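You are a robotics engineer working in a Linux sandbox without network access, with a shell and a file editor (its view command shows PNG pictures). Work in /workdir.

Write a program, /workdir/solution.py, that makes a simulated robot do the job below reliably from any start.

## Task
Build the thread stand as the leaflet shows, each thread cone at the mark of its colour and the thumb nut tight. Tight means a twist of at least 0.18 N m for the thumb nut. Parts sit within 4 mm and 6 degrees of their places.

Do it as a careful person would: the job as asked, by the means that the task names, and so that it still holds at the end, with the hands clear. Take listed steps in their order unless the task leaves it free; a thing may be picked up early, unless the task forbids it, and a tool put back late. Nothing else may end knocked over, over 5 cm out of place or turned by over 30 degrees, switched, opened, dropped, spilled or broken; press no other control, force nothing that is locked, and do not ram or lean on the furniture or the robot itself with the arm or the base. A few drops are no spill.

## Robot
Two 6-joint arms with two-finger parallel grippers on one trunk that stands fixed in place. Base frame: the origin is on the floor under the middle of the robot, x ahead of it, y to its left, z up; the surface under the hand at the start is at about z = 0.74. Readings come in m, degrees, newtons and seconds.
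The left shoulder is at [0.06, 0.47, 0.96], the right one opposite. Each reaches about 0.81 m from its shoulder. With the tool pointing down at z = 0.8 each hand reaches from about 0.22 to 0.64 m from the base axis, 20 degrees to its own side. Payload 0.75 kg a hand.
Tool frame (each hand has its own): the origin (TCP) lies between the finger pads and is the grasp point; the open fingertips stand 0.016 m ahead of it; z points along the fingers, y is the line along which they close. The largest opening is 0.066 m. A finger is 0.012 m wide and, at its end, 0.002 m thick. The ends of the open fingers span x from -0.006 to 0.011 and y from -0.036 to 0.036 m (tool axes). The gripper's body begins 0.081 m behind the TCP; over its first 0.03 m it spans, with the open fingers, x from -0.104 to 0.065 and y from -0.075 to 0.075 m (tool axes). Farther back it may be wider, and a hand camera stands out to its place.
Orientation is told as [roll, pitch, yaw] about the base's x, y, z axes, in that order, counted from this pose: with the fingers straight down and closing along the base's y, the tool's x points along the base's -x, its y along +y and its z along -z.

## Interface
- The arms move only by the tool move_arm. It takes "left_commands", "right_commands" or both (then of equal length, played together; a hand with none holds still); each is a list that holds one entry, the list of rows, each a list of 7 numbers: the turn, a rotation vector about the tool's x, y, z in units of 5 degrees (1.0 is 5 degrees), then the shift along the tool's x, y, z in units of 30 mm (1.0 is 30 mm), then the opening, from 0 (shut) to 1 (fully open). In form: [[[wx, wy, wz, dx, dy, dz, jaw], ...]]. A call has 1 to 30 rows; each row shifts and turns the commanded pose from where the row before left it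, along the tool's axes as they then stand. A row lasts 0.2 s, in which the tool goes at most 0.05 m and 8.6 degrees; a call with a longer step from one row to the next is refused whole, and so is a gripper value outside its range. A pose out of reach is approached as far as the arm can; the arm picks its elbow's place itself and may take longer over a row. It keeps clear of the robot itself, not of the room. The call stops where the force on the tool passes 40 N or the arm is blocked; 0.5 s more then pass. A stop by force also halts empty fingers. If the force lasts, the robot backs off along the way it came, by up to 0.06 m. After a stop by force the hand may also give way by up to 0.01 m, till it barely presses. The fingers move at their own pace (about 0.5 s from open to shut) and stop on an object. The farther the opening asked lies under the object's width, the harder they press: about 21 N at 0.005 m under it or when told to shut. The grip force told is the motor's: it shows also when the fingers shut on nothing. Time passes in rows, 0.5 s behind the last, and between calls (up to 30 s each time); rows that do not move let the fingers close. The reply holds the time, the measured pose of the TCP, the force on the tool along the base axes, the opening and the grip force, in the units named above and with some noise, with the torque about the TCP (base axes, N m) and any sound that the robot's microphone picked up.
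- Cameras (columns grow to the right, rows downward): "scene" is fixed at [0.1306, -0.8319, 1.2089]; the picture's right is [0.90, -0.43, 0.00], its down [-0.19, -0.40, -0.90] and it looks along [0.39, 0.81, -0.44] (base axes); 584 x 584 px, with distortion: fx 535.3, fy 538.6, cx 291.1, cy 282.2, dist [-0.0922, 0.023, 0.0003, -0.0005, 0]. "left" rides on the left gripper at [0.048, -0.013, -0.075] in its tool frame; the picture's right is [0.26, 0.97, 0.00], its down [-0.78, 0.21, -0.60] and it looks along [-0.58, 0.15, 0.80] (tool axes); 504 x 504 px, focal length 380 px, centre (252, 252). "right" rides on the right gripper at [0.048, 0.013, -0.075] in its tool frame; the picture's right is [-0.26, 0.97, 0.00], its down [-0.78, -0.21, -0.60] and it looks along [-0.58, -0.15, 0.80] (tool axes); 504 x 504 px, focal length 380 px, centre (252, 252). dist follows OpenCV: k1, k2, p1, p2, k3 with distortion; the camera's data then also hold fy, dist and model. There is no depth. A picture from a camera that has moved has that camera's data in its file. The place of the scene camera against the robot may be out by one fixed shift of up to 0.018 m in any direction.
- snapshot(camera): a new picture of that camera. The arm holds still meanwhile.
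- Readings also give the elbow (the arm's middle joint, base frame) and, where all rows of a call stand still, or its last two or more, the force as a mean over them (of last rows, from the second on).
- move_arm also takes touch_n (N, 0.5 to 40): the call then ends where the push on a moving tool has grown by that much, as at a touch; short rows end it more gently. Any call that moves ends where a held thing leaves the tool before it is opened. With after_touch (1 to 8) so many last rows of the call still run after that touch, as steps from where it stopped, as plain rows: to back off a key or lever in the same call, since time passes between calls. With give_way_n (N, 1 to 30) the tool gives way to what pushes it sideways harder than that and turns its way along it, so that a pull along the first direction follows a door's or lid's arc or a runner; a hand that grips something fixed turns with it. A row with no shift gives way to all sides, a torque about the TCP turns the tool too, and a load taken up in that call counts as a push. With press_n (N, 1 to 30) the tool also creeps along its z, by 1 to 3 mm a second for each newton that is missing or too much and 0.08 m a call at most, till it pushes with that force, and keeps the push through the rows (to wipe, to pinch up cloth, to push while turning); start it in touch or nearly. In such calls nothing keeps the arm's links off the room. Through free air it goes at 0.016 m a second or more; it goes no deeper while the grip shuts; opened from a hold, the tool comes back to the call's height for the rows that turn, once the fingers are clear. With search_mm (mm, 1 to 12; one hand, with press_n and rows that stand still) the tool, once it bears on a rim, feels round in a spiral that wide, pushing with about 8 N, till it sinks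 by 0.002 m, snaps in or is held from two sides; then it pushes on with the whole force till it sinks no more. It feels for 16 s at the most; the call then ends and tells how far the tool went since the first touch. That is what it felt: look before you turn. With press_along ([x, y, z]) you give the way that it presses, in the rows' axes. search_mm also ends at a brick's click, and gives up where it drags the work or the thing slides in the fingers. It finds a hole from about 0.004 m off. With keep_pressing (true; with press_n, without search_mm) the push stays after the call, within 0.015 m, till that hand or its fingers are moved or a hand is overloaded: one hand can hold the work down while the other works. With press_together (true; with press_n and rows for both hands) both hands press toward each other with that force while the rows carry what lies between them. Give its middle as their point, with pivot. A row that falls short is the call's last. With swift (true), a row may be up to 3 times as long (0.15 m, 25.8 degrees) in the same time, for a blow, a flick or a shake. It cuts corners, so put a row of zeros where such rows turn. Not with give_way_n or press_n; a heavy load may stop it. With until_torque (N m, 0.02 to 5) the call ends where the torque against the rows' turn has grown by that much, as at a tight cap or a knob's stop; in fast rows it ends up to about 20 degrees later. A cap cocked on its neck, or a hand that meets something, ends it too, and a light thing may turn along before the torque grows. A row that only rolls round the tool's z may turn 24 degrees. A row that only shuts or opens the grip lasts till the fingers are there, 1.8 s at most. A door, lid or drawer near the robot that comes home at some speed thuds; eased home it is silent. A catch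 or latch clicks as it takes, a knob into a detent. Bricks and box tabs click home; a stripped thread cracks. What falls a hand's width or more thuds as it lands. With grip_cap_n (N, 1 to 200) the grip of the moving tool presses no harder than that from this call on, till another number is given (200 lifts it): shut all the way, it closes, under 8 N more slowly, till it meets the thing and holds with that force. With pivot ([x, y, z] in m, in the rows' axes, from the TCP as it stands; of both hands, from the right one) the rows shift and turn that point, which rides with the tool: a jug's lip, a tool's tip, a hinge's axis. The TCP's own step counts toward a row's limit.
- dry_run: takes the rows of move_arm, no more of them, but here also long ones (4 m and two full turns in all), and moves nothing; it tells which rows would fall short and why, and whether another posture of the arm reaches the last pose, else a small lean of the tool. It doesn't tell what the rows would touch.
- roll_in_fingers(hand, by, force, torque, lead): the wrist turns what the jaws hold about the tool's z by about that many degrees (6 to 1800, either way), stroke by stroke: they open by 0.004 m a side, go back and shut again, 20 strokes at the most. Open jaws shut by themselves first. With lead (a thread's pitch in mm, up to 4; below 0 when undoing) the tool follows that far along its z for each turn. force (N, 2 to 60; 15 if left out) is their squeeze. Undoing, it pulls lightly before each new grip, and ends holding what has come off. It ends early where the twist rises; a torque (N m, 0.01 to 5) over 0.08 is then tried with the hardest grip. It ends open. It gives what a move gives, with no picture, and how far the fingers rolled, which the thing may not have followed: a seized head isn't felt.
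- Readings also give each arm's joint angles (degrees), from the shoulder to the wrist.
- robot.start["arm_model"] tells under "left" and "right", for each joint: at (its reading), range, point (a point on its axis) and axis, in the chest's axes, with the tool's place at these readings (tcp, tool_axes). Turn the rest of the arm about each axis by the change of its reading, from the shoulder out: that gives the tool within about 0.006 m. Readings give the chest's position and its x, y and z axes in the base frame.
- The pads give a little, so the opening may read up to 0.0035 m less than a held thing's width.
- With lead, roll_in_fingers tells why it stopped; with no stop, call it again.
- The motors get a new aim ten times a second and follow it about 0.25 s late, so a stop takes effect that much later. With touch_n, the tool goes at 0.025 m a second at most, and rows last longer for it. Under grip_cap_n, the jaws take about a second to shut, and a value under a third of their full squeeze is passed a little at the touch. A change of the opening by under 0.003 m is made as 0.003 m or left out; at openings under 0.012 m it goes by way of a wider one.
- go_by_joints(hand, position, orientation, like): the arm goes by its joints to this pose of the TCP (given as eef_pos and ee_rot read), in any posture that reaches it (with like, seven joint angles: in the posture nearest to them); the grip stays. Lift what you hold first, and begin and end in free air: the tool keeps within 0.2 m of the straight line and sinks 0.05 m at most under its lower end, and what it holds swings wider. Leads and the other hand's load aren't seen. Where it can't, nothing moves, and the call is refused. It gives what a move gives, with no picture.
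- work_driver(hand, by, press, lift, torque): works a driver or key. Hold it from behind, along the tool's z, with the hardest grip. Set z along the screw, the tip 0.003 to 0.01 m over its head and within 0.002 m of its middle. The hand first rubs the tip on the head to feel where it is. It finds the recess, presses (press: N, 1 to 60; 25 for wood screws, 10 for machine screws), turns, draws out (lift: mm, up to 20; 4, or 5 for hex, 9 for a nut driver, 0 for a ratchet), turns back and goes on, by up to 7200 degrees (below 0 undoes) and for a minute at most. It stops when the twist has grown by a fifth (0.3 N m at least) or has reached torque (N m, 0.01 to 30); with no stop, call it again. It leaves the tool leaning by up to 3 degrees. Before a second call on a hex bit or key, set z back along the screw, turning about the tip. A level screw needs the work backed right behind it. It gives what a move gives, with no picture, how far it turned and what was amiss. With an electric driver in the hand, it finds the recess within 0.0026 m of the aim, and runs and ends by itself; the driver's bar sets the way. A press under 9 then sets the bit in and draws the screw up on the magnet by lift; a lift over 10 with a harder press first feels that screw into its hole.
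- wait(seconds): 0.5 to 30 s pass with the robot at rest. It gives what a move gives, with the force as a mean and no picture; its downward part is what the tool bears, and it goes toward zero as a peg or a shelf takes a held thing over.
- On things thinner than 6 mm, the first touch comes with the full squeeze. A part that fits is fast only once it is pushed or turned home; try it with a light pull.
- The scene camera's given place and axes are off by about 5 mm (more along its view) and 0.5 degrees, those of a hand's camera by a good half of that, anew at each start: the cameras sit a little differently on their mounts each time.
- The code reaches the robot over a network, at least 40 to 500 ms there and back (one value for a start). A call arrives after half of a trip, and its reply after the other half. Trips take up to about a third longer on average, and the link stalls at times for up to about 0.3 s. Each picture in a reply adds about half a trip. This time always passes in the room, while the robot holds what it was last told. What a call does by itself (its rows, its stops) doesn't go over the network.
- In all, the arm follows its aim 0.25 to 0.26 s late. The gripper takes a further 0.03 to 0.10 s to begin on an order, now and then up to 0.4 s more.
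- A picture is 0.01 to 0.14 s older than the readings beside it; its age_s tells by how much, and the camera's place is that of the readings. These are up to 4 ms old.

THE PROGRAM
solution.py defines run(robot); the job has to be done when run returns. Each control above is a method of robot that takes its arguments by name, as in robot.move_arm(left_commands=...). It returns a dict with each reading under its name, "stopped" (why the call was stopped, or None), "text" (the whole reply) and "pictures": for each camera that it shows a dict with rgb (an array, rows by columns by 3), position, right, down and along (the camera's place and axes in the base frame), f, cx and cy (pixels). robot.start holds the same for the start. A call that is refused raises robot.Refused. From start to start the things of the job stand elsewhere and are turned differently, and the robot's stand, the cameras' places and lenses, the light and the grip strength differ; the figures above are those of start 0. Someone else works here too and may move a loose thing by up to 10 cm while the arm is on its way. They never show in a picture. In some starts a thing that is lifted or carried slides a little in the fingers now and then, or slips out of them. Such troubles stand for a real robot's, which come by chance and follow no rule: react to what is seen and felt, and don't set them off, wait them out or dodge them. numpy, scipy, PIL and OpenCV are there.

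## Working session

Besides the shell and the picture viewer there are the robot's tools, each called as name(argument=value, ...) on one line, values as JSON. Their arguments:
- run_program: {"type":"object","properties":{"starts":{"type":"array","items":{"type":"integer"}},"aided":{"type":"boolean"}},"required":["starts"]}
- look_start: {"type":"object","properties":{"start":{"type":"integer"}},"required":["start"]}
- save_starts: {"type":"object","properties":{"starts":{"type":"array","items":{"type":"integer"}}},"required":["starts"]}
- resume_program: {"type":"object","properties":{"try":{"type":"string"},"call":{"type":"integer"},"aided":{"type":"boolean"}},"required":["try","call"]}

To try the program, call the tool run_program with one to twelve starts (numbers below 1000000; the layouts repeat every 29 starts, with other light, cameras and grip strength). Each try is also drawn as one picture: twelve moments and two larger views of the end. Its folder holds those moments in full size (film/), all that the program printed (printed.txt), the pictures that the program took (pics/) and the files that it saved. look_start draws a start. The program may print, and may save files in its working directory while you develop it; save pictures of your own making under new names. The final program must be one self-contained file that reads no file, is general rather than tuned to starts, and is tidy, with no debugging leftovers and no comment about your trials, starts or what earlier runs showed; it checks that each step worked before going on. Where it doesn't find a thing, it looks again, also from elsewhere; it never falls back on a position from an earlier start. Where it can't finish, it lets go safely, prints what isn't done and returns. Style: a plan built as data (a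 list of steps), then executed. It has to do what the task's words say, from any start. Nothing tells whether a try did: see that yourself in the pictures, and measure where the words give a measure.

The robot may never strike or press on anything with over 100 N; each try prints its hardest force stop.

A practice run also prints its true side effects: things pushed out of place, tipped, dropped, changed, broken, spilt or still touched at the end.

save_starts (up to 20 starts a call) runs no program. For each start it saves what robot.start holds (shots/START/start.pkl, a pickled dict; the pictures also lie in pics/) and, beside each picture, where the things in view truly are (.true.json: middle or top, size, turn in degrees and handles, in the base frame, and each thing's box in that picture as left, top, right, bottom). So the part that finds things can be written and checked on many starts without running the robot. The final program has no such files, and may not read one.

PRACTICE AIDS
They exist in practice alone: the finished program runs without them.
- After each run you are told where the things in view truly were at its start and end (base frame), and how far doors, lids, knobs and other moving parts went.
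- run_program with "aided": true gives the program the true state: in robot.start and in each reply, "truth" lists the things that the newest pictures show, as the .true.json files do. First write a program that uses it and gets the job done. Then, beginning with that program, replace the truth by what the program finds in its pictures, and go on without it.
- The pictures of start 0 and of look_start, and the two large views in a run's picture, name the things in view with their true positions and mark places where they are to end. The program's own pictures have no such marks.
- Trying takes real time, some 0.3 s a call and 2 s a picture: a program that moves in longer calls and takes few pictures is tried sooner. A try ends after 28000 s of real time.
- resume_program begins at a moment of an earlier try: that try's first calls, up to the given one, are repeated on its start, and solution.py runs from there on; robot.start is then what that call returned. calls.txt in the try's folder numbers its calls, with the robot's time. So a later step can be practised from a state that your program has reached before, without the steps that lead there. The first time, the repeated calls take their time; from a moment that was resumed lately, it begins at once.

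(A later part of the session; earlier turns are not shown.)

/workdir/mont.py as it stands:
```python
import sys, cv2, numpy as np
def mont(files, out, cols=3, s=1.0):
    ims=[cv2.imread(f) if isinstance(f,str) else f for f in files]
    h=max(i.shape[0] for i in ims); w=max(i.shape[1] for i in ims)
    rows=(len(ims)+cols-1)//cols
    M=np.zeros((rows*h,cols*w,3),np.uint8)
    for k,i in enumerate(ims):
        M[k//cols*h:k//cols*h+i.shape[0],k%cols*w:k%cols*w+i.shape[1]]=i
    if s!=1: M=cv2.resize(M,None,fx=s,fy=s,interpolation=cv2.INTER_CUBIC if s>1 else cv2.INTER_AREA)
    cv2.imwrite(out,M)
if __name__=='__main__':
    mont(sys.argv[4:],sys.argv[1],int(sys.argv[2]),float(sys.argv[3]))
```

```bash
cd /workdir; cat > stats.py <<'E'
import json,pickle,numpy as np,glob
for s in range(29):
    d=pickle.load(open(f'shots/{s}/start.pkl','rb'))
    names={}
    for c in ['scene','right','left']:
        t=json.load(open(f'shots/{s}/pics/000_{c}.true.json'))['things']
        for x in t: names[(x['name'],tuple(x['centre']))]=x
    print(s,len(names),'L',d['left_eef_pos'],'R',d['right_eef_pos'],'chest',d['chest position'],d['chest axes'][0],'cam',d['pictures']['scene']['position'],d['pictures']['scene']['f'],d['pictures']['scene']['rgb'].shape, d['pictures']['left']['f'],d['pictures']['right']['f'])
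    by={}
    for (n,c),x in names.items(): by.setdefault(n,[]).append((c[0],c[1])+((x['yaw'],x['size'],x['foot_top_z']) if 'base' in n else ()))
    for n,v in by.items(): print('    ',n,v)
E
python3 stats.py
```

```text
0 16 L [0.4115, 0.4021, 1.028] R [0.3488, -0.0423, 0.9964] chest [-0.0, -0.0001, 0.9602] [1.0, -0.0002, 0.0] cam [ 0.1306 -0.8319  1.2089] 535.3 (584, 584, 3) 379.6 379.6
     thread stand base [(0.404, 0.038, -89.0, [0.3, 0.136, 0.056], [0.74, 0.796])]
     spool pin [(0.5, -0.165), (0.5, -0.2), (0.5, -0.235), (0.5, -0.27)]
     spool plate [(0.313, -0.411), (0.336, -0.177), (0.328, -0.287), (0.687, -0.333)]
     cone holder [(0.342, 0.342), (0.276, 0.436), (0.501, 0.436), (0.252, 0.374)]
     blue thread cone [(0.432, 0.348)]
     orange thread cone [(0.668, 0.305)]
     red thread cone [(0.452, 0.25)]
1 16 L [0.3366, 0.3993, 0.9997] R [0.2857, 0.0156, 0.9492] chest [0.0, 0.0001, 0.96] [1.0, -0.0002, 0.0] cam [ 0.0038 -0.9049  1.718 ] 688.8 (584, 584, 3) 379.6 379.6
     thread stand base [(0.504, 0.096, -93.0, [0.3, 0.136, 0.056], [0.74, 0.796])]
     spool pin [(0.548, -0.119), (0.549, -0.154), (0.55, -0.189), (0.551, -0.224)]
     spool plate [(0.329, -0.206), (0.634, -0.409), (0.326, -0.374), (0.692, -0.224)]
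     cone holder [(0.399, 0.325), (0.449, 0.479), (0.301, 0.349), (0.363, 0.267)]
     blue thread cone [(0.49, 0.412)]
     orange thread cone [(0.677, 0.383)]
     red thread cone [(0.507, 0.325)]
2 16 L [0.3864, 0.3829, 1.0216] R [0.349, -0.0433, 0.9923] chest [-0.0001, -0.0001, 0.9601] [1.0, -0.0002, 0.0] cam [-0.4409 -1.6029  1.9976] 716.7 (584, 584, 3) 379.6 379.6
     thread stand base [(0.428, 0.052, -95.0, [0.3, 0.136, 0.056], [0.74, 0.796])]
     spool pin [(0.5, -0.181), (0.497, -0.216), (0.495, -0.251), (0.492, -0.285)]
     spool plate [(0.592, -0.229), (0.32, -0.351), (0.364, -0.178), (0.684, -0.259)]
     cone holder [(0.346, 0.276), (0.249, 0.32), (0.278, 0.248)]
     blue thread cone [(0.407, 0.387)]
     orange thread cone [(0.655, 0.321)]
     red thread cone [(0.44, 0.289)]
     green thread cone [(0.57, 0.445)]
3 16 L [0.4091, 0.383, 1.0201] R [0.3496, -0.0331, 1.0079] chest [0.0, 0.0, 0.9601] [1.0, -0.0002, 0.0] cam [ 0.0316 -0.1125  1.8018] 458.1 (584, 584, 3) 379.6 379.6
     thread stand base [(0.394, 0.09, -87.0, [0.3, 0.136, 0.056], [0.74, 0.796])]
     spool pin [(0.459, -0.105), (0.459, -0.14), (0.458, -0.175), (0.458, -0.21)]
     spool plate [(0.239, -0.181), (0.378, -0.139), (0.221, -0.317), (0.309, -0.296)]
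     cone holder [(0.209, 0.316), (0.262, 0.405), (0.304, 0.496), (0.458, 0.41)]
     blue thread cone [(0.35, 0.339)]
     orange thread cone [(0.619, 0.397)]
     red thread cone [(0.44, 0.303)]
4 16 L [0.4171, 0.415, 1.011] R [0.3507, -0.0069, 0.9902] chest [0.0001, -0.0, 0.96] [1.0, 0.0, 0.0] cam [-0.2606 -1.0121  2.071 ] 716.7 (584, 584, 3) 379.6 379.6
     thread stand base [(0.445, 0.037, -92.0, [0.3, 0.136, 0.056], [0.74, 0.796])]
     spool pin [(0.5, -0.165), (0.5, -0.2), (0.5, -0.235), (0.5, -0.27)]
     spool plate [(0.32, -0.164), (0.287, -0.271), (0.6, -0.241), (0.392, -0.302)]
     cone holder [(0.277, 0.333), (0.256, 0.28), (0.352, 0.39), (0.467, 0.441)]
     blue thread cone [(0.339, 0.261)]
     orange thread cone [(0.612, 0.358)]
     red thread cone [(0.432, 0.328)]
5 16 L [0.3402, 0.3035, 1.0085] R [0.3508, -0.012, 0.9933] chest [-0.0, -0.0001, 0.96] [1.0, 0.0, 0.0] cam [ 0.0167 -0.8358  1.8904] 659.0 (584, 584, 3) 379.6 379.6
     thread stand base [(0.477, 0.04, -89.0, [0.3, 0.136, 0.056], [0.74, 0.796])]
     spool pin [(0.543, -0.152), (0.541, -0.187), (0.54, -0.222), (0.539, -0.257)]
     spool plate [(0.342, -0.181), (0.431, -0.249), (0.653, -0.408), (0.434, -0.34)]
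     cone holder [(0.303, 0.353), (0.314, 0.232), (0.381, 0.264), (0.405, 0.452)]
     blue thread cone [(0.371, 0.331)]
     orange thread cone [(0.618, 0.42)]
     red thread cone [(0.563, 0.315)]
6 16 L [0.408, 0.4175, 1.0626] R [0.2867, -0.0161, 1.0173] chest [0.0, 0.0001, 0.9601] [1.0, 0.0, 0.0] cam [ 0.1049 -0.134   1.8362] 479.2 (584, 584, 3) 379.6 379.6
     thread stand base [(0.44, 0.068, -97.0, [0.3, 0.136, 0.056], [0.74, 0.796])]
     spool pin [(0.5, -0.165), (0.5, -0.2), (0.5, -0.235), (0.5, -0.27)]
     spool plate [(0.422, -0.146), (0.419, -0.264), (0.265, -0.302), (0.331, -0.395)]
     cone holder [(0.455, 0.281), (0.224, 0.101), (0.445, 0.439), (0.453, 0.342)]
     blue thread cone [(0.334, 0.392)]
     orange thread cone [(0.52, 0.315)]
     red thread cone [(0.372, 0.301)]
7 16 L [0.3715, 0.287, 1.0188] R [0.3505, -0.0188, 0.9862] chest [0.0001, -0.0, 0.9599] [1.0, 0.0, 0.0] cam [-0.2774 -1.211   1.9053] 716.7 (584, 584, 3) 379.6 379.6
     thread stand base [(0.447, 0.024, -93.0, [0.3, 0.136, 0.056], [0.74, 0.796])]
     spool pin [(0.548, -0.201), (0.546, -0.236), (0.544, -0.271), (0.543, -0.306)]
     spool plate [(0.46, -0.317), (0.266, -0.206), (0.41, -0.445), (0.248, -0.44)]
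     cone holder [(0.367, 0.434), (0.571, 0.299), (0.469, 0.499), (0.514, 0.226)]
     blue thread cone [(0.343, 0.241)]
     orange thread cone [(0.459, 0.335)]
     red thread cone [(0.437, 0.254)]
8 16 L [0.3506, 0.4386, 1.0487] R [0.4093, -0.5582, 0.9407] chest [0.0001, -0.0001, 0.9601] [1.0, -0.0002, 0.0] cam [-0.0419 -0.4361  1.7235] 544.4 (584, 584, 3) 379.6 379.6
     thread stand base [(0.434, 0.142, -88.0, [0.3, 0.136, 0.056], [0.74, 0.796])]
     spool pin [(0.471, -0.052), (0.473, -0.087), (0.475, -0.122), (0.476, -0.157)]
     spool plate [(0.302, -0.266), (0.627, -0.206), (0.334, -0.072), (0.391, -0.245)]
     cone holder [(0.279, 0.548), (0.287, 0.287), (0.292, 0.337), (0.279, 0.405)]
     blue thread cone [(0.431, 0.534)]
     orange thread cone [(0.548, 0.461)]
     red thread cone [(0.371, 0.354)]
9 16 L [0.3834, 0.3389, 1.0258] R [0.2864, 0.0082, 0.9495] chest [-0.0, -0.0001, 0.9599] [1.0, 0.0, 0.0] cam [ 0.0103 -0.5087  1.643 ] 464.6 (584, 584, 3) 379.6 379.6
     thread stand base [(0.442, 0.024, -89.0, [0.3, 0.136, 0.056], [0.74, 0.796])]
     spool pin [(0.5, -0.165), (0.5, -0.2), (0.5, -0.235), (0.5, -0.27)]
     spool plate [(0.296, -0.207), (0.393, -0.327), (0.297, -0.328), (0.272, -0.429)]
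     cone holder [(0.265, 0.349), (0.492, 0.302), (0.285, 0.219), (0.358, 0.236)]
     blue thread cone [(0.367, 0.348)]
     orange thread cone [(0.559, 0.374)]
     red thread cone [(0.429, 0.228)]
10 16 L [0.4351, 0.3657, 1.0498] R [0.3445, -0.0714, 0.9965] chest [-0.0001, 0.0001, 0.9599] [1.0, -0.0002, 0.0] cam [-0.0464 -0.7761  1.8614] 643.7 (584, 584, 3) 379.6 379.6
     thread stand base [(0.454, 0.052, -87.0, [0.3, 0.136, 0.056], [0.74, 0.796])]
     spool pin [(0.477, -0.15), (0.48, -0.185), (0.483, -0.22), (0.485, -0.255)]
     spool plate [(0.579, -0.281), (0.362, -0.177), (0.288, -0.361), (0.398, -0.422)]
     cone holder [(0.35, 0.449), (0.377, 0.29), (0.286, 0.393)]
     blue thread cone [(0.415, 0.377)]
     orange thread cone [(0.5, 0.321)]
     red thread cone [(0.269, 0.251)]
     green thread cone [(0.665, 0.369)]
11 16 L [0.3364, 0.2485, 1.0472] R [0.2849, -0.0426, 1.0741] chest [0.0001, -0.0, 0.96] [1.0, -0.0002, 0.0] cam [-0.2247 -0.6707  2.2656] 716.7 (584, 584, 3) 379.6 379.6
     thread stand base [(0.512, 0.054, -90.0, [0.3, 0.136, 0.056], [0.74, 0.796])]
     spool pin [(0.54, -0.168), (0.542, -0.203), (0.543, -0.238), (0.545, -0.273)]
     spool plate [(0.311, -0.144), (0.432, -0.178), (0.646, -0.31), (0.424, -0.331)]
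     cone holder [(0.411, 0.359), (0.382, 0.206), (0.364, 0.416), (0.454, 0.418)]
     blue thread cone [(0.416, 0.294)]
     orange thread cone [(0.675, 0.362)]
     red thread cone [(0.532, 0.308)]
12 16 L [0.4378, 0.4129, 1.0311] R [0.3903, -0.6139, 0.9406] chest [0.0001, -0.0001, 0.9601] [1.0, -0.0002, 0.0] cam [-0.2794 -1.2955  1.9415] 716.7 (584, 584, 3) 379.6 379.6
     thread stand base [(0.495, 0.045, -90.0, [0.3, 0.136, 0.056], [0.74, 0.796])]
     spool pin [(0.526, -0.196), (0.526, -0.231), (0.525, -0.266), (0.525, -0.301)]
     spool plate [(0.446, -0.178), (0.314, -0.194)]
     cone holder [(0.392, 0.396), (0.305, 0.328), (0.651, 0.482), (0.564, 0.309)]
     blue thread cone [(0.488, 0.359)]
     orange thread cone [(0.684, 0.365)]
     red thread cone [(0.426, 0.275)]
     green thread cone [(0.567, 0.496)]
     lower mast [(0.525, -0.386)]
13 16 L [0.3911, 0.2686, 1.0258] R [0.2834, -0.0545, 1.0614] chest [0.0001, 0.0003, 0.9601] [1.0, 0.0, 0.0] cam [-0.1964 -0.8861  2.2028] 716.7 (584, 584, 3) 379.6 379.6
     thread stand base [(0.55, 0.058, -88.0, [0.3, 0.136, 0.056], [0.74, 0.796])]
     spool pin [(0.596, -0.184), (0.596, -0.219), (0.596, -0.254), (0.596, -0.289)]
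     spool plate [(0.391, -0.397), (0.338, -0.3), (0.398, -0.183), (0.469, -0.308)]
     cone holder [(0.427, 0.233), (0.51, 0.35), (0.745, 0.413), (0.368, 0.256)]
     blue thread cone [(0.593, 0.352)]
     orange thread cone [(0.712, 0.317)]
     red thread cone [(0.545, 0.267)]
14 16 L [0.3301, 0.3288, 1.0036] R [0.2874, 0.0041, 1.0386] chest [0.0001, 0.0001, 0.9597] [1.0, 0.0, 0.0] cam [ 0.1528 -0.8368  1.4045] 488.8 (584, 584, 3) 379.6 379.6
     thread stand base [(0.495, 0.045, -90.0, [0.3, 0.136, 0.056], [0.74, 0.796])]
     spool pin [(0.502, -0.202), (0.493, -0.235), (0.484, -0.269), (0.475, -0.303)]
     spool plate [(0.335, -0.238), (0.341, -0.148), (0.692, -0.249), (0.669, -0.445)]
     cone holder [(0.55, 0.395), (0.536, 0.24), (0.74, 0.374), (0.323, 0.406)]
     blue thread cone [(0.353, 0.297)]
     orange thread cone [(0.611, 0.312)]
     red thread cone [(0.46, 0.27)]
15 16 L [0.389, 0.3583, 1.0114] R [0.387, -0.6235, 0.9761] chest [-0.0001, -0.0, 0.9599] [1.0, 0.0, 0.0] cam [-0.5473 -1.1211  1.9509] 716.7 (584, 584, 3) 379.6 379.6
     thread stand base [(0.488, 0.03, -93.0, [0.3, 0.136, 0.056], [0.74, 0.796])]
     spool plate [(0.357, -0.237), (0.396, -0.376), (0.471, -0.19), (0.315, -0.388)]
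     cone holder [(0.402, 0.451), (0.331, 0.314), (0.506, 0.275), (0.587, 0.392)]
     blue thread cone [(0.373, 0.381)]
     spool pin [(0.555, -0.206), (0.556, -0.241), (0.556, -0.276)]
     orange thread cone [(0.639, 0.256)]
     red thread cone [(0.387, 0.24)]
     green thread cone [(0.47, 0.491)]
16 16 L [0.4259, 0.3686, 1.0105] R [0.2803, -0.0675, 1.0557] chest [-0.0001, -0.0, 0.96] [1.0, -0.0002, 0.0] cam [-0.3533 -0.772   2.1544] 716.7 (584, 584, 3) 379.6 379.6
     thread stand base [(0.457, 0.036, -91.0, [0.3, 0.136, 0.056], [0.74, 0.796])]
     spool pin [(0.422, -0.184), (0.441, -0.214), (0.459, -0.244), (0.478, -0.273)]
     spool plate [(0.33, -0.218), (0.287, -0.378), (0.627, -0.373), (0.72, -0.26)]
     cone holder [(0.336, 0.233), (0.368, 0.435), (0.465, 0.41), (0.301, 0.353)]
     blue thread cone [(0.396, 0.322)]
     orange thread cone [(0.525, 0.347)]
     red thread cone [(0.491, 0.254)]
17 16 L [0.3958, 0.2872, 1.0596] R [0.2852, -0.0371, 1.0793] chest [-0.0001, 0.0001, 0.9599] [1.0, -0.0002, 0.0] cam [-0.0255  0.0102  2.1241] 678.1 (584, 584, 3) 379.6 379.6
     thread stand base [(0.432, 0.024, -88.0, [0.3, 0.136, 0.056], [0.74, 0.796])]
     spool pin [(0.493, -0.173), (0.49, -0.208), (0.487, -0.243), (0.484, -0.277)]
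     cone holder [(0.263, 0.248), (0.418, 0.438), (0.272, 0.304), (0.287, 0.401)]
     blue thread cone [(0.478, 0.356)]
     spool plate [(0.611, -0.282), (0.332, -0.273), (0.258, -0.174)]
     orange thread cone [(0.613, 0.337)]
     red thread cone [(0.46, 0.252)]
     green thread cone [(0.652, 0.452)]
18 16 L [0.4472, 0.3709, 1.0307] R [0.3486, -0.0479, 1.0322] chest [-0.0002, 0.0003, 0.9598] [1.0, 0.0, 0.0] cam [-0.3481 -0.7668  2.3256] 716.7 (584, 584, 3) 379.6 379.6
     thread stand base [(0.446, 0.038, -89.0, [0.3, 0.136, 0.056], [0.74, 0.796])]
     spool pin [(0.48, -0.157), (0.483, -0.191), (0.487, -0.226), (0.491, -0.261)]
     spool plate [(0.225, -0.137), (0.295, -0.468), (0.58, -0.34), (0.311, -0.307)]
     cone holder [(0.436, 0.252), (0.294, 0.422), (0.422, 0.425), (0.688, 0.476)]
     blue thread cone [(0.395, 0.35)]
     orange thread cone [(0.538, 0.312)]
     red thread cone [(0.335, 0.242)]
19 16 L [0.3719, 0.4063, 1.0646] R [0.2856, 0.014, 0.949] chest [0.0001, -0.0001, 0.9601] [1.0, -0.0002, 0.0] cam [ 0.1322 -0.5022  1.6987] 493.2 (584, 584, 3) 379.6 379.6
     thread stand base [(0.498, 0.082, -88.0, [0.3, 0.136, 0.056], [0.74, 0.796])]
     spool pin [(0.552, -0.115), (0.553, -0.15), (0.555, -0.185), (0.556, -0.22)]
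     spool plate [(0.311, -0.331), (0.693, -0.409), (0.399, -0.163), (0.415, -0.37)]
     cone holder [(0.374, 0.353), (0.557, 0.3), (0.332, 0.451)]
     blue thread cone [(0.512, 0.39)]
     orange thread cone [(0.625, 0.382)]
     red thread cone [(0.452, 0.298)]
     green thread cone [(0.629, 0.463)]
20 16 L [0.3792, 0.2822, 1.0153] R [0.3867, -0.6247, 1.0023] chest [-0.0, 0.0, 0.96] [1.0, -0.0002, 0.0] cam [ 0.1884 -0.5824  1.7237] 539.5 (584, 584, 3) 379.6 379.6
     thread stand base [(0.582, 0.089, -94.0, [0.3, 0.136, 0.056], [0.74, 0.796])]
     spool pin [(0.685, -0.153), (0.685, -0.188), (0.686, -0.223), (0.687, -0.258)]
     spool plate [(0.45, -0.378), (0.436, -0.243), (0.412, -0.136), (0.531, -0.151)]
     cone holder [(0.454, 0.318), (0.401, 0.274), (0.504, 0.305), (0.398, 0.345)]
     blue thread cone [(0.544, 0.405)]
     orange thread cone [(0.625, 0.362)]
     red thread cone [(0.576, 0.285)]
21 16 L [0.3152, 0.388, 1.0166] R [0.2863, -0.0111, 0.9966] chest [-0.0, -0.0001, 0.9601] [1.0, -0.0002, 0.0] cam [-0.3721 -0.798   2.1789] 716.7 (584, 584, 3) 379.6 379.6
     thread stand base [(0.448, 0.092, -88.0, [0.3, 0.136, 0.056], [0.74, 0.796])]
     spool pin [(0.505, -0.111), (0.503, -0.146), (0.502, -0.181), (0.5, -0.216)]
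     spool plate [(0.288, -0.182), (0.317, -0.414), (0.397, -0.256), (0.267, -0.287)]
     cone holder [(0.268, 0.226), (0.673, 0.338), (0.375, 0.471), (0.266, 0.341)]
     blue thread cone [(0.448, 0.319)]
     orange thread cone [(0.601, 0.336)]
     red thread cone [(0.353, 0.308)]
22 16 L [0.331, 0.3363, 1.0748] R [0.3452, -0.0683, 1.022] chest [-0.0001, -0.0002, 0.96] [1.0, -0.0002, 0.0] cam [ 0.1035 -0.0272  1.812 ] 501.5 (584, 584, 3) 379.6 379.6
     thread stand base [(0.427, 0.058, -94.0, [0.3, 0.136, 0.056], [0.74, 0.796])]
     spool pin [(0.503, -0.167), (0.5, -0.202), (0.498, -0.236), (0.495, -0.271)]
     spool plate [(0.269, -0.175), (0.28, -0.399), (0.389, -0.151), (0.361, -0.288)]
     cone holder [(0.424, 0.453), (0.589, 0.509), (0.423, 0.275), (0.611, 0.398)]
     blue thread cone [(0.442, 0.351)]
     orange thread cone [(0.675, 0.32)]
     red thread cone [(0.491, 0.263)]
23 16 L [0.3485, 0.307, 0.9924] R [0.3826, -0.6323, 0.9768] chest [-0.0001, 0.0, 0.9599] [1.0, 0.0, 0.0] cam [0.1621 0.4216 1.753 ] 492.3 (584, 584, 3) 379.6 379.6
     thread stand base [(0.545, 0.045, -90.0, [0.3, 0.136, 0.056], [0.74, 0.796])]
     spool pin [(0.6, -0.159), (0.596, -0.194), (0.591, -0.229), (0.587, -0.263)]
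     spool plate [(0.461, -0.43), (0.439, -0.239), (0.391, -0.133), (0.475, -0.342)]
     cone holder [(0.557, 0.445), (0.324, 0.362), (0.72, 0.316), (0.432, 0.346)]
     blue thread cone [(0.53, 0.34)]
     orange thread cone [(0.629, 0.313)]
     red thread cone [(0.54, 0.24)]
24 16 L [0.3372, 0.348, 1.0442] R [0.3492, -0.032, 0.9724] chest [-0.0, -0.0001, 0.96] [1.0, -0.0002, 0.0] cam [-0.2281 -0.9525  2.2184] 716.7 (584, 584, 3) 379.6 379.6
     thread stand base [(0.447, 0.049, -91.0, [0.3, 0.136, 0.056], [0.74, 0.796])]
     spool pin [(0.517, -0.202), (0.516, -0.237), (0.514, -0.272), (0.513, -0.307)]
     spool plate [(0.364, -0.201), (0.348, -0.471), (0.44, -0.342), (0.655, -0.28)]
     cone holder [(0.392, 0.383), (0.622, 0.358), (0.531, 0.317), (0.335, 0.388)]
     blue thread cone [(0.32, 0.218)]
     orange thread cone [(0.463, 0.365)]
     red thread cone [(0.408, 0.278)]
25 16 L [0.3923, 0.3707, 1.0489] R [0.2866, -0.0223, 1.0558] chest [0.0001, 0.0002, 0.9598] [1.0, -0.0002, 0.0] cam [ 0.0962 -0.1752  1.8218] 463.9 (584, 584, 3) 379.6 379.6
     thread stand base [(0.448, 0.046, -95.0, [0.3, 0.136, 0.056], [0.74, 0.796])]
     spool pin [(0.491, -0.158), (0.493, -0.193), (0.494, -0.228), (0.496, -0.262)]
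     spool plate [(0.284, -0.24), (0.406, -0.178), (0.407, -0.417), (0.3, -0.45)]
     cone holder [(0.419, 0.433), (0.347, 0.347), (0.412, 0.371), (0.308, 0.133)]
     blue thread cone [(0.515, 0.336)]
     orange thread cone [(0.699, 0.364)]
     red thread cone [(0.322, 0.259)]
26 16 L [0.3143, 0.3227, 1.0726] R [0.2865, -0.0145, 1.039] chest [0.0001, 0.0001, 0.9601] [1.0, -0.0002, 0.0] cam [-0.3343 -1.2474  1.8914] 716.7 (584, 584, 3) 379.6 379.6
     thread stand base [(0.445, 0.05, -90.0, [0.3, 0.136, 0.056], [0.74, 0.796])]
     spool pin [(0.509, -0.164), (0.508, -0.199), (0.507, -0.234), (0.506, -0.269)]
     spool plate [(0.426, -0.226), (0.352, -0.386), (0.64, -0.271), (0.387, -0.465)]
     cone holder [(0.53, 0.381), (0.313, 0.332), (0.233, 0.219), (0.259, 0.341)]
     blue thread cone [(0.404, 0.37)]
     orange thread cone [(0.581, 0.301)]
     red thread cone [(0.299, 0.252)]
27 16 L [0.3743, 0.4255, 1.0328] R [0.3928, -0.6087, 0.9427] chest [-0.0001, 0.0001, 0.9601] [1.0, -0.0002, 0.0] cam [-0.0145 -0.4668  1.7464] 523.5 (584, 584, 3) 379.6 379.6
     thread stand base [(0.495, 0.047, -96.0, [0.3, 0.136, 0.056], [0.74, 0.796])]
     spool pin [(0.557, -0.165), (0.558, -0.2), (0.558, -0.235), (0.558, -0.27)]
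     spool plate [(0.356, -0.43), (0.446, -0.234), (0.646, -0.244), (0.356, -0.212)]
     cone holder [(0.424, 0.292), (0.498, 0.241), (0.272, 0.069), (0.488, 0.492)]
     blue thread cone [(0.361, 0.405)]
     orange thread cone [(0.578, 0.351)]
     red thread cone [(0.351, 0.244)]
28 16 L [0.4145, 0.3002, 1.0237] R [0.2861, -0.0303, 1.0227] chest [-0.0002, 0.0001, 0.96] [1.0, -0.0002, 0.0] cam [ 0.1158 -0.6495  1.5652] 537.2 (584, 584, 3) 379.6 379.6
     thread stand base [(0.496, 0.064, -88.0, [0.3, 0.136, 0.056], [0.74, 0.796])]
     spool pin [(0.477, -0.168), (0.482, -0.202), (0.486, -0.237), (0.491, -0.272)]
     spool plate [(0.263, -0.168), (0.368, -0.431), (0.383, -0.164), (0.393, -0.323)]
     cone holder [(0.333, 0.191), (0.353, 0.279), (0.613, 0.387)]
     blue thread cone [(0.456, 0.383)]
     orange thread cone [(0.673, 0.317)]
     red thread cone [(0.513, 0.27)]
     green thread cone [(0.449, 0.478)]
```

```bash
cd /workdir; python3 mont.py v/a.png 3 1 shots/{6,8,9,13,14,17}/pics/000_scene.png;python3 mont.py v/b.png 3 1 shots/{19,20,22,23,25,27}/pics/000_scene.png
```

```text
(no output)
```

View /workdir/v/a.png

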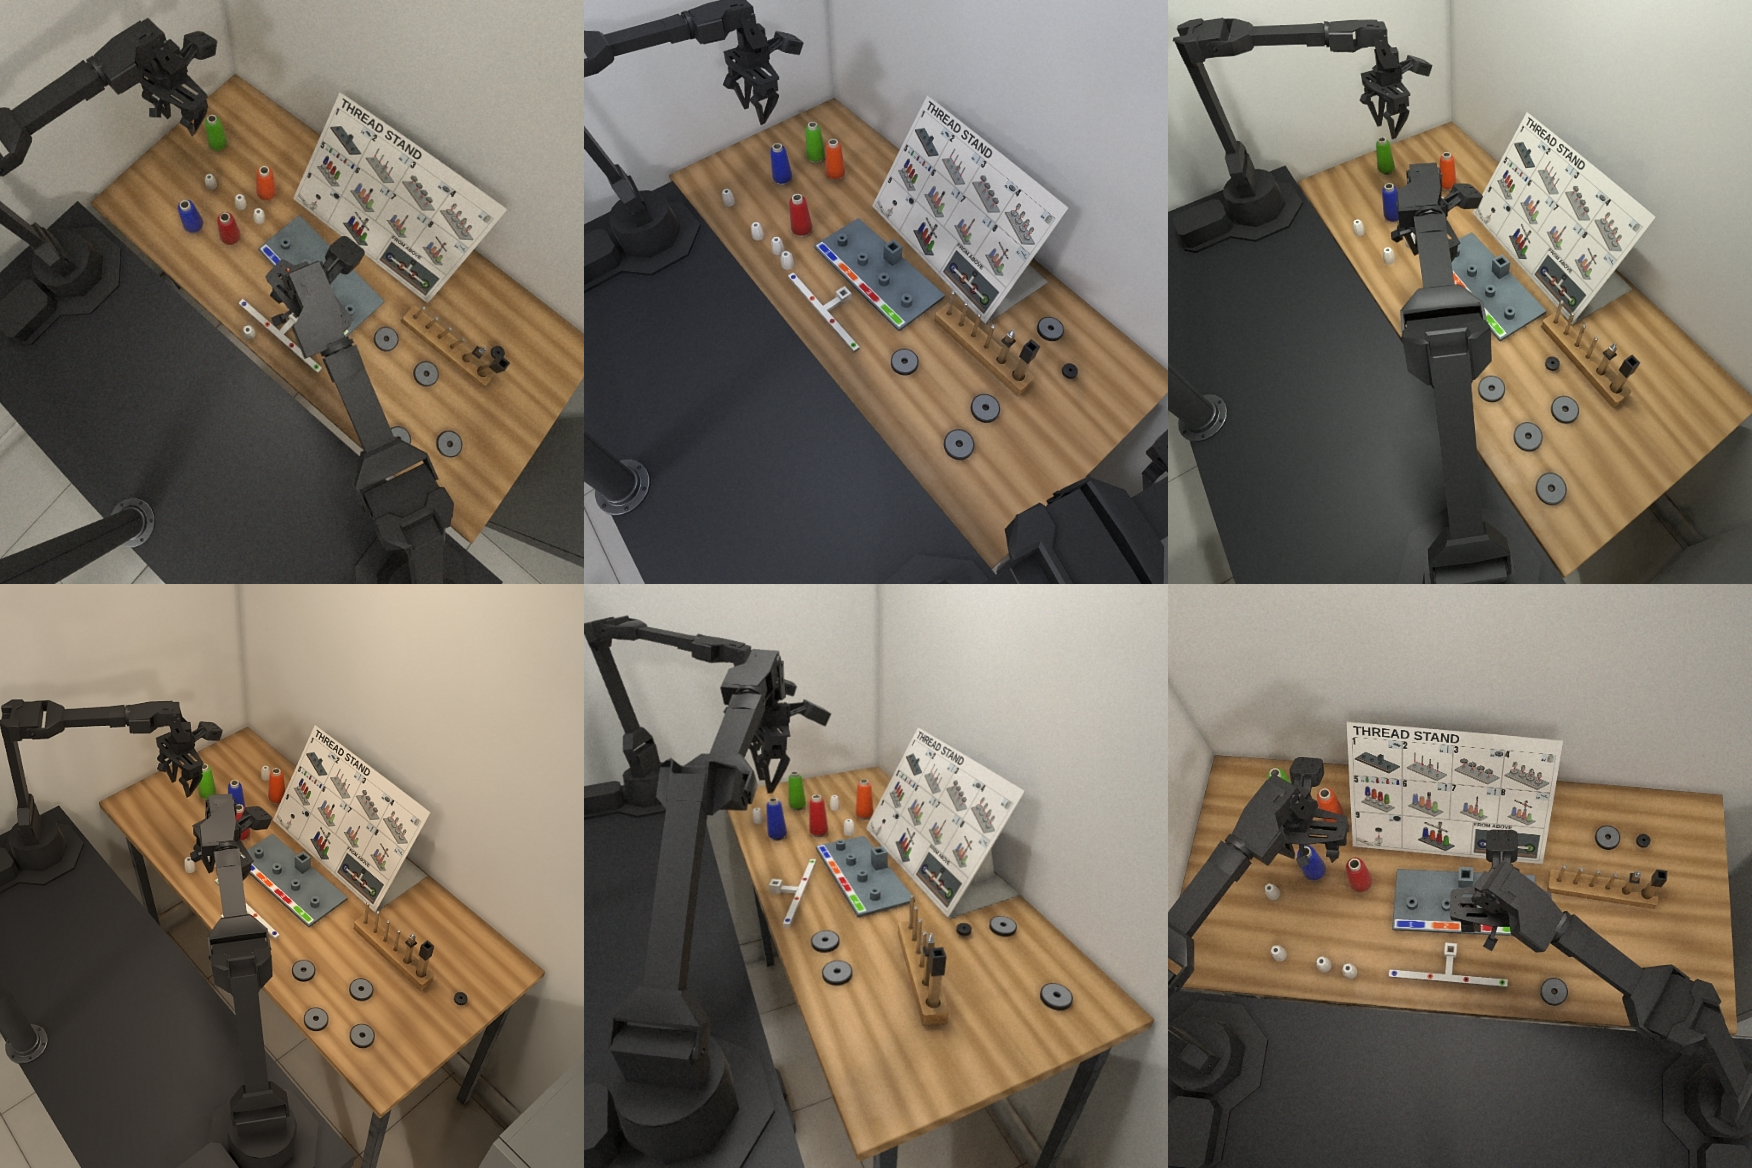

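View /workdir/v/b.png

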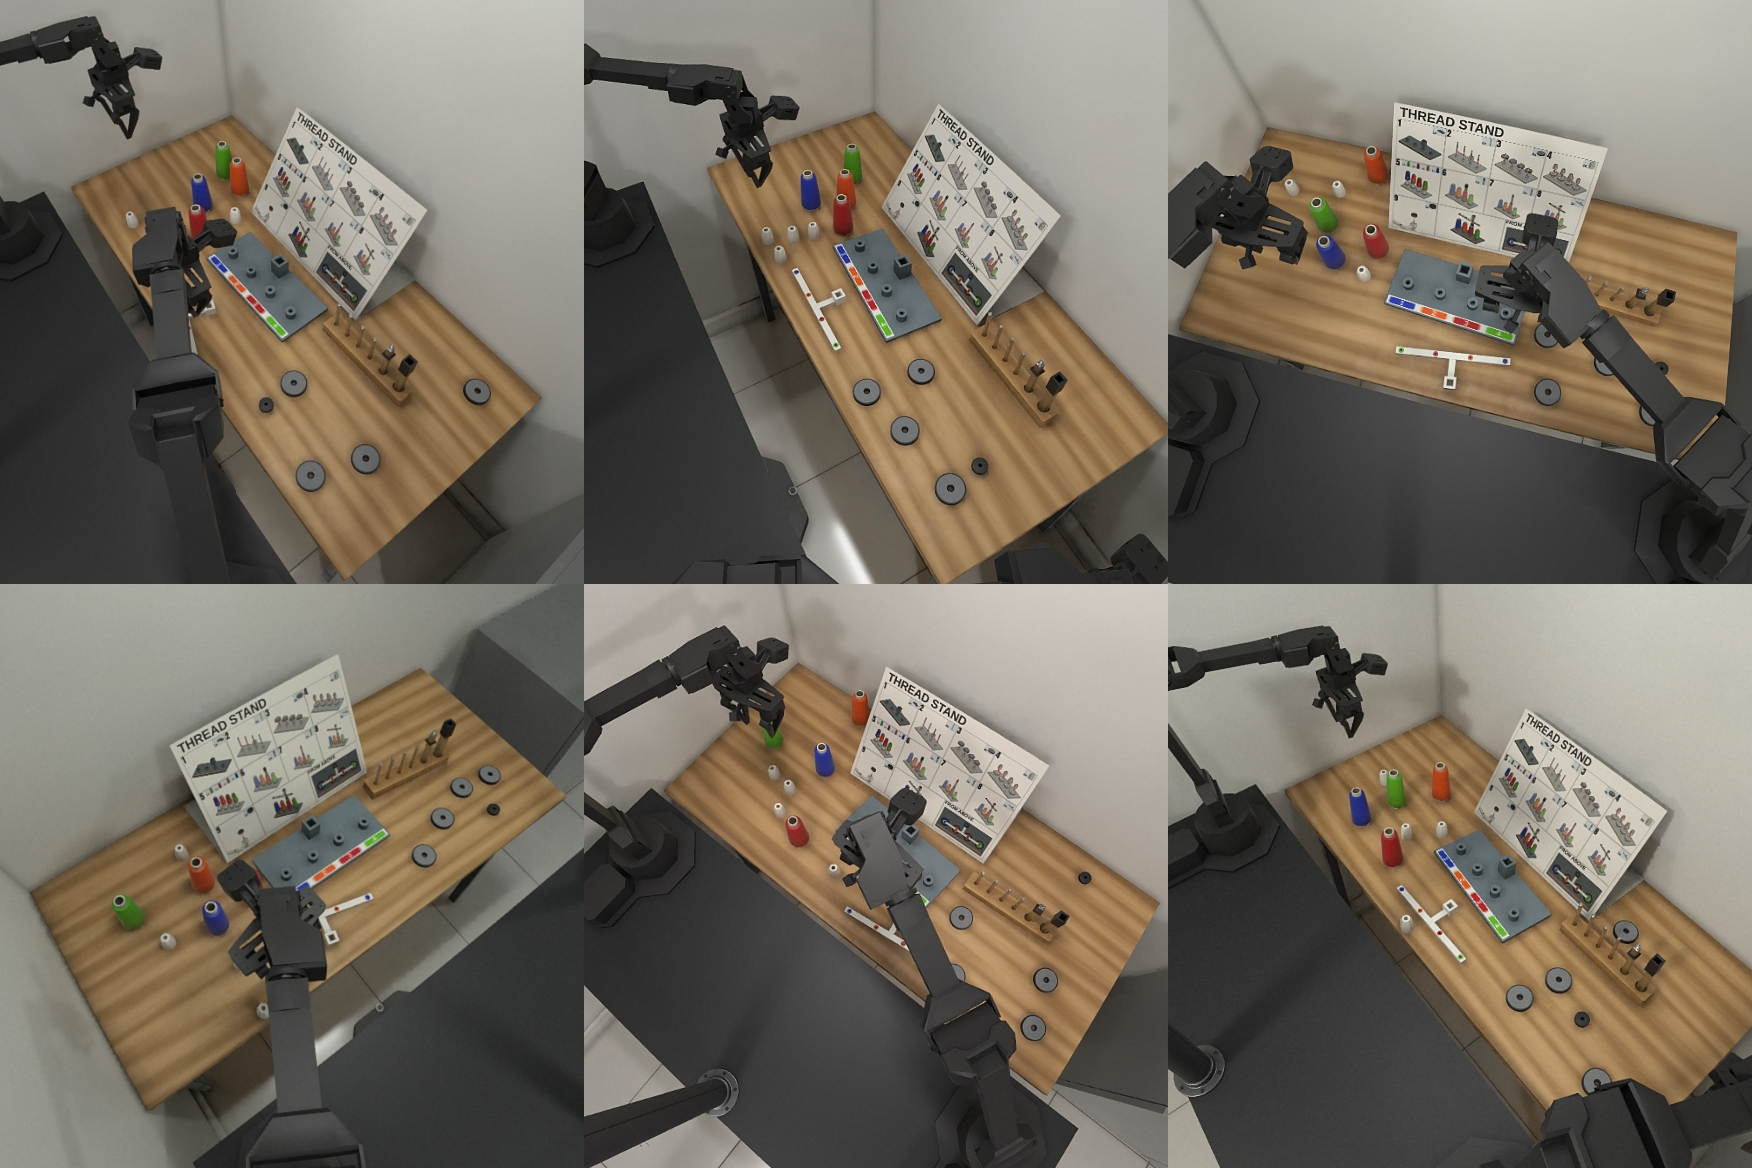

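```bash
cd /workdir; cat > xlib.py <<'E'
import numpy as np, cv2, pickle, time
from scipy.spatial.transform import Rotation as Rot
R0=np.diag([-1.,1.,-1.])
def rot_of(rpy): return Rot.from_euler('xyz',rpy,degrees=True).as_matrix()@R0
def rpy_of(R): return Rot.from_matrix(R@R0).as_euler('xyz',degrees=True)
np.set_printoptions(precision=4,suppress=True,linewidth=200)
class X:
    def __init__(s,robot):
        s.r=robot; s.last=robot.start; s.log=[]
        s.jaw={'left':1.,'right':1.}
        s.cmd={h:s.pose(h) for h in ('left','right')}
    def pose(s,h): return np.array(s.last[h+'_eef_pos']),rot_of(s.last[h+'_ee_rot'])
    def note(s,res,tag):
        s.log.append((tag,res))
        if 'left_eef_pos' in res: s.last=res
    def rows(s,h,p,R,jaw,step=0.04,ang=7,n=None,frm=None):
        p0,Rc=frm or s.cmd[h]
        rv=Rot.from_matrix(Rc.T@R).as_rotvec()
        n=n or max(1,int(np.ceil(max(np.linalg.norm(p-p0)/step,np.degrees(np.linalg.norm(rv))/ang))))
        rows=[]
        for i in range(n):
            rows.append([float(v) for v in (*(np.degrees(rv)/n/5),*(Rc.T@(p-p0)/n/0.03),jaw)])
            Rc=Rc@Rot.from_rotvec(rv/n).as_matrix()
        return rows
    def go(s,h,p,rpy,jaw=None,frm=None,step=0.04,**kw):
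        p=np.array(p,float); R=rot_of(rpy) if np.ndim(rpy)==1 else rpy
        if jaw is not None: s.jaw[h]=jaw
        rows=s.rows(h,p,R,s.jaw[h],frm=frm,step=step)
        for i in range(0,len(rows),30):
            t=time.time()
            res=s.r.move_arm(**{h+'_commands':[rows[i:i+30]]},**kw)
            s.note(res,'go')
        s.cmd[h]=(p,R)
        print('go',h,p,rpy_of(R).round(1),'->',res[h+'_eef_pos'],res[h+'_ee_rot'],'F',res[h+'_force'],'w',res[h+'_width'],'stop',res['stopped'],'pics',list(res.get('pictures') or []),'t',res['t'],'real %.1f'%(time.time()-t))
        return res
    def snap(s,c,tag=''):
        res=s.r.snapshot(camera=c); s.note(res,'snap '+c+' '+tag); return res
    def save(s): pickle.dump(s.log,open('log.pkl','wb'))
E
cat > e1.py <<'E'
def run(robot):
    x=X(robot)
    print([k for k in dir(robot) if not k.startswith('_')])
    r=x.go('right',[0.35,-0.04,1.0],[0,0,0]); print(r['text']); print(r.keys())
    for i in range(3):
        r=x.go('right',[0.35,-0.04,1.0],[0,0,0])
    r=x.snap('right'); print(r['text']); print(r.keys())
    x.go('left',[0.35,0.5,1.05],[0,0,0])
    for y in (-0.1,0.0,0.1):
        for z,xx in ((1.02,0.52),(0.92,0.47)):
            x.go('right',[xx,y,z],[0,-30,20]); x.snap('right')
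    x.go('right',[0.38,0.0,1.02],[0,-20,0]); x.snap('right')
    x.snap('scene')
    x.save()
E
cat xlib.py e1.py > solution.py
```

```text
(no output)
```

run_program(starts=[0], aided=true)

```text
start 0: the program ran to its end; ended at 15 s after 21 calls; force stops 0; side effects: none; picture: runs/004_start0/film.png
truly, at the start (base frame, m): thread stand base middle [0.404, 0.038, 0.768], turned -89.0 degrees; spool pin middle [0.5, -0.165, 0.796], turned -90.0 degrees; spool plate middle [0.313, -0.411, 0.744], turned 128.0 degrees; cone holder middle [0.342, 0.342, 0.759], turned -32.0 degrees; blue thread cone middle [0.432, 0.348, 0.795], turned -121.0 degrees; spool pin middle [0.5, -0.2, 0.796], turned -90.0 degrees; spool plate middle [0.336, -0.177, 0.744], turned -97.0 degrees; cone holder middle [0.276, 0.436, 0.759], turned -101.0 degrees; orange thread cone middle [0.668, 0.305, 0.795], turned 2.0 degrees; spool pin middle [0.5, -0.235, 0.796], turned -90.0 degrees; spool plate middle [0.328, -0.287, 0.744], turned 110.0 degrees; cone holder middle [0.501, 0.436, 0.759], turned 113.0 degrees; red thread cone middle [0.452, 0.25, 0.795], turned -112.0 degrees; spool pin middle [0.5, -0.27, 0.796], turned -90.0 degrees; spool plate middle [0.687, -0.333, 0.744], turned -16.0 degrees; cone holder middle [0.252, 0.374, 0.759], turned 54.0 degrees
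truly, at the end (base frame, m): thread stand base middle [0.404, 0.038, 0.768], turned -89.0 degrees; spool pin middle [0.5, -0.165, 0.796], turned -90.0 degrees; spool plate middle [0.313, -0.411, 0.744], turned 128.0 degrees; cone holder middle [0.342, 0.342, 0.759], turned -32.0 degrees; blue thread cone middle [0.432, 0.348, 0.795], turned -121.0 degrees; spool pin middle [0.5, -0.2, 0.796], turned -90.0 degrees; spool plate middle [0.336, -0.177, 0.744], turned -97.0 degrees; cone holder middle [0.276, 0.436, 0.759], turned -101.0 degrees; orange thread cone middle [0.668, 0.305, 0.795], turned 2.0 degrees; spool pin middle [0.5, -0.235, 0.796], turned -90.0 degrees; spool plate middle [0.328, -0.287, 0.744], turned 110.0 degrees; cone holder middle [0.501, 0.436, 0.759], turned 113.0 degrees; red thread cone middle [0.452, 0.25, 0.795], turned -112.0 degrees; spool pin middle [0.5, -0.27, 0.796], turned -90.0 degrees; spool plate middle [0.687, -0.333, 0.744], turned -16.0 degrees; cone holder middle [0.252, 0.374, 0.759], turned 54.0 degrees
.4, 0.1]
right_force: [7.9, 9.5, 3.6]
right_torque: [-0.04, 0.13, 0.07]
right_width: 0.066
right_grasp_force: 0.0
right_joint angles: [55.9, 35.3, 0.0, 49.8, 0.1, 95.4, 55.8]
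right_elbow: [0.184, -0.286, 1.171]
right joints allow a turn about the tool's z of: [120.0, -230.0]
chest position: [-0.0, -0.0001, 0.9602]
chest axes: [[1.0, 0.0, 0.0], [0.0, 1.0, 0.0], [0.0, 0.0, 1.0]]
dict_keys(['stopped', 'text', 't', 'left_eef_pos', 'left_ee_rot', 'left_force', 'left_torque', 'left_width', 'left_grasp_force', 'left_joint angles', 'left_elbow', 'right_eef_pos', 'right_ee_rot', 'right_force', 'right_torque', 'right_width', 'right_grasp_force', 'right_joint angles', 'right_elbow', "right joints allow a turn about the tool's z of", 'chest position', 'chest axes', 'truth', 'pictures'])
go right [ 0.35 -0.04  1.  ] [0. 0. 0.] -> [0.3505, -0.0397, 0.9963] [-0.3, 0.3, 0.0] F [4.7, 6.9, 1.4] w 0.066 stop None pics [] t 1.6 real 0.5
go right [ 0.35 -0.04  1.  ] [0. 0. 0.] -> [0.3505, -0.0397, 0.9964] [-0.3, 0.3, 0.0] F [5.0, 6.4, 1.6] w 0.066 stop None pics [] t 2.3 real 0.3
go right [ 0.35 -0.04  1.  ] [0. 0. 0.] -> [0.3505, -0.0398, 0.9964] [-0.3, 0.3, 0.0] F [5.2, 5.9, 0.4] w 0.066 stop None pics [] t 3.1 real 0.5
taken
dict_keys(['stopped', 'text', 'taken', 'truth', 'pictures'])
go left [0.35 0.5  1.05] [0. 0. 0.] -> [0.3513, 0.497, 1.0479] [-0.3, -0.2, 0.3] F [7.7, -0.1, 2.6] w 0.066 stop None pics [] t 4.4 real 0.7
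go right [ 0.52 -0.1   1.02] [  0. -30.  20.] -> [0.5211, -0.0988, 1.0124] [0.2, -28.7, 19.8] F [10.7, 10.3, 1.9] w 0.066 stop None pics [] t 6.1 real 0.7
go right [ 0.47 -0.1   0.92] [  0. -30.  20.] -> [0.4698, -0.0999, 0.9143] [-0.2, -28.9, 20.1] F [8.5, 8.3, -2.1] w 0.066 stop None pics [] t 7.4 real 0.7
go right [0.52 0.   1.02] [  0. -30.  20.] -> [0.5173, -0.01, 1.0159] [0.1, -29.8, 19.7] F [-5.2, -6.2, -0.5] w 0.066 stop None pics [] t 9.1 real 0.8
go right [0.47 0.   0.92] [  0. -30.  20.] -> [0.4657, -0.0071, 0.9027] [-0.7, -28.8, 20.5] F [9.9, 13.2, -1.6] w 0.066 stop None pics [] t 10.5 real 0.7
go right [0.52 0.1  1.02] [  0. -30.  20.] -> [0.4915, 0.0345, 0.9612] [0.0, -29.8, 19.7] F [-4.2, -6.6, 0.7] w 0.066 stop None pics [] t 11.8 real 0.5
go right [0.47 0.1  0.92] [  0. -30.  20.] -> [0.4388, 0.0369, 0.8472] [-0.9, -28.9, 20.6] F [9.3, 14.8, -3.0] w 0.066 stop None pics [] t 13.1 real 0.9
go right [0.38 0.   1.02] [  0. -20.   0.] -> [0.353, -0.0626, 0.9543] [-0.3, -19.9, 0.3] F [5.1, 9.3, -0.4] w 0.066 stop None pics [] t 14.8 real 0.6
```

```bash
cd /workdir; ls runs/004_start0 runs/004_start0/pics; head -c 1500 runs/004_start0/printed.txt; cat runs/004_start0/calls.txt; python3 -c "
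import cv2,glob
from mont import mont
fs=sorted(glob.glob('runs/004_start0/pics/*right.png'))[2:8]
mont([cv2.imread(f)[::-1,::-1] for f in fs],'v/a.png',3,1.3)"
```

```text
runs/004_start0:
calls.txt
film
film.png
log.pkl
pics
printed.txt
solution.py

runs/004_start0/pics:
000_left.json
000_left.png
000_right.json
000_right.png
000_scene.json
000_scene.png
005_right.json
005_right.png
009_right.json
009_right.png
011_right.json
011_right.png
013_right.json
013_right.png
015_right.json
015_right.png
018_right.json
018_right.png
020_right.json
020_right.png
022_right.json
022_right.png
023_scene.json
023_scene.png
['Refused', 'start']
go right [ 0.35 -0.04  1.  ] [0. 0. 0.] -> [0.3504, -0.0399, 0.9963] [-0.4, 0.4, 0.1] F [7.9, 9.5, 3.6] w 0.066 stop None pics [] t 0.8 real 0.5
t: 0.8
left_eef_pos: [0.4113, 0.4026, 1.0281]
left_ee_rot: [0.4, 1.0, 0.0]
left_force: [-2.0, 1.2, -1.8]
left_torque: [-0.1, -0.1, -0.07]
left_width: 0.066
left_grasp_force: 0.1
left_joint angles: [11.0, 0.7, 0.0, 95.4, -0.2, 85.1, 10.9]
left_elbow: [0.122, 0.4579, 1.259]
right_eef_pos: [0.3504, -0.0399, 0.9963]
right_ee_rot: [-0.4, 0.4, 0.1]
right_force: [7.9, 9.5, 3.6]
right_torque: [-0.04, 0.13, 0.07]
right_width: 0.066
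right_grasp_force: 0.0
right_joint angles: [55.9, 35.3, 0.0, 49.8, 0.1, 95.4, 55.8]
right_elbow: [0.184, -0.286, 1.171]
right joints allow a turn about the tool's z of: [120.0, -230.0]
chest position: [-0.0, -0.0001, 0.9602]
chest axes: [[1.0, 0.0, 0.0], [0.0, 1.0, 0.0], [0.0, 0.0, 1.0]]
dict_keys(['stopped', 'text', 't', 'left_eef_pos', 'left_ee_rot', 'left_force', 'left_torque', 'left_width', 'left_grasp_force', 'left_joint angles', 'left_elbow', 'right_eef_pos', 'right_ee_rot', 'right_force', 'right_torque', 'right_width', 'right_grasp_force', 'right_joint angles', 'right_elbow', "right joints allow a turn about the tool's z of", 'chest position', 'chest axes', 'truth', 'pictures'])
go right [ 0.35 -0.04  1.  ] [0. 0. 0.] -> [0.3505, -0.0397, 0.9963] [-0.3, 0.3, 0.0] F [4.7, 6.9, 1.4] w 0.066 stop None pics [] t 1.6 real 0.5
go right [ 0.35 -0.04  1.  ] [0. 0. 0.] -> [0.3505, -0.0397, 0.99641 0.8 s move_arm
2 1.6 s move_arm
3 2.3 s move_arm
4 3.1 s move_arm
5 3.2 s snapshot
6 4.4 s move_arm
7 6.1 s move_arm
8 6.2 s snapshot
9 7.4 s move_arm
10 7.5 s snapshot
11 9.1 s move_arm
12 9.2 s snapshot
13 10.5 s move_arm
14 10.6 s snapshot
15 11.8 s move_arm
16 11.8 s snapshot
17 13.1 s move_arm
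18 13.2 s snapshot
19 14.8 s move_arm
20 14.8 s snapshot
21 14.9 s snapshot
```

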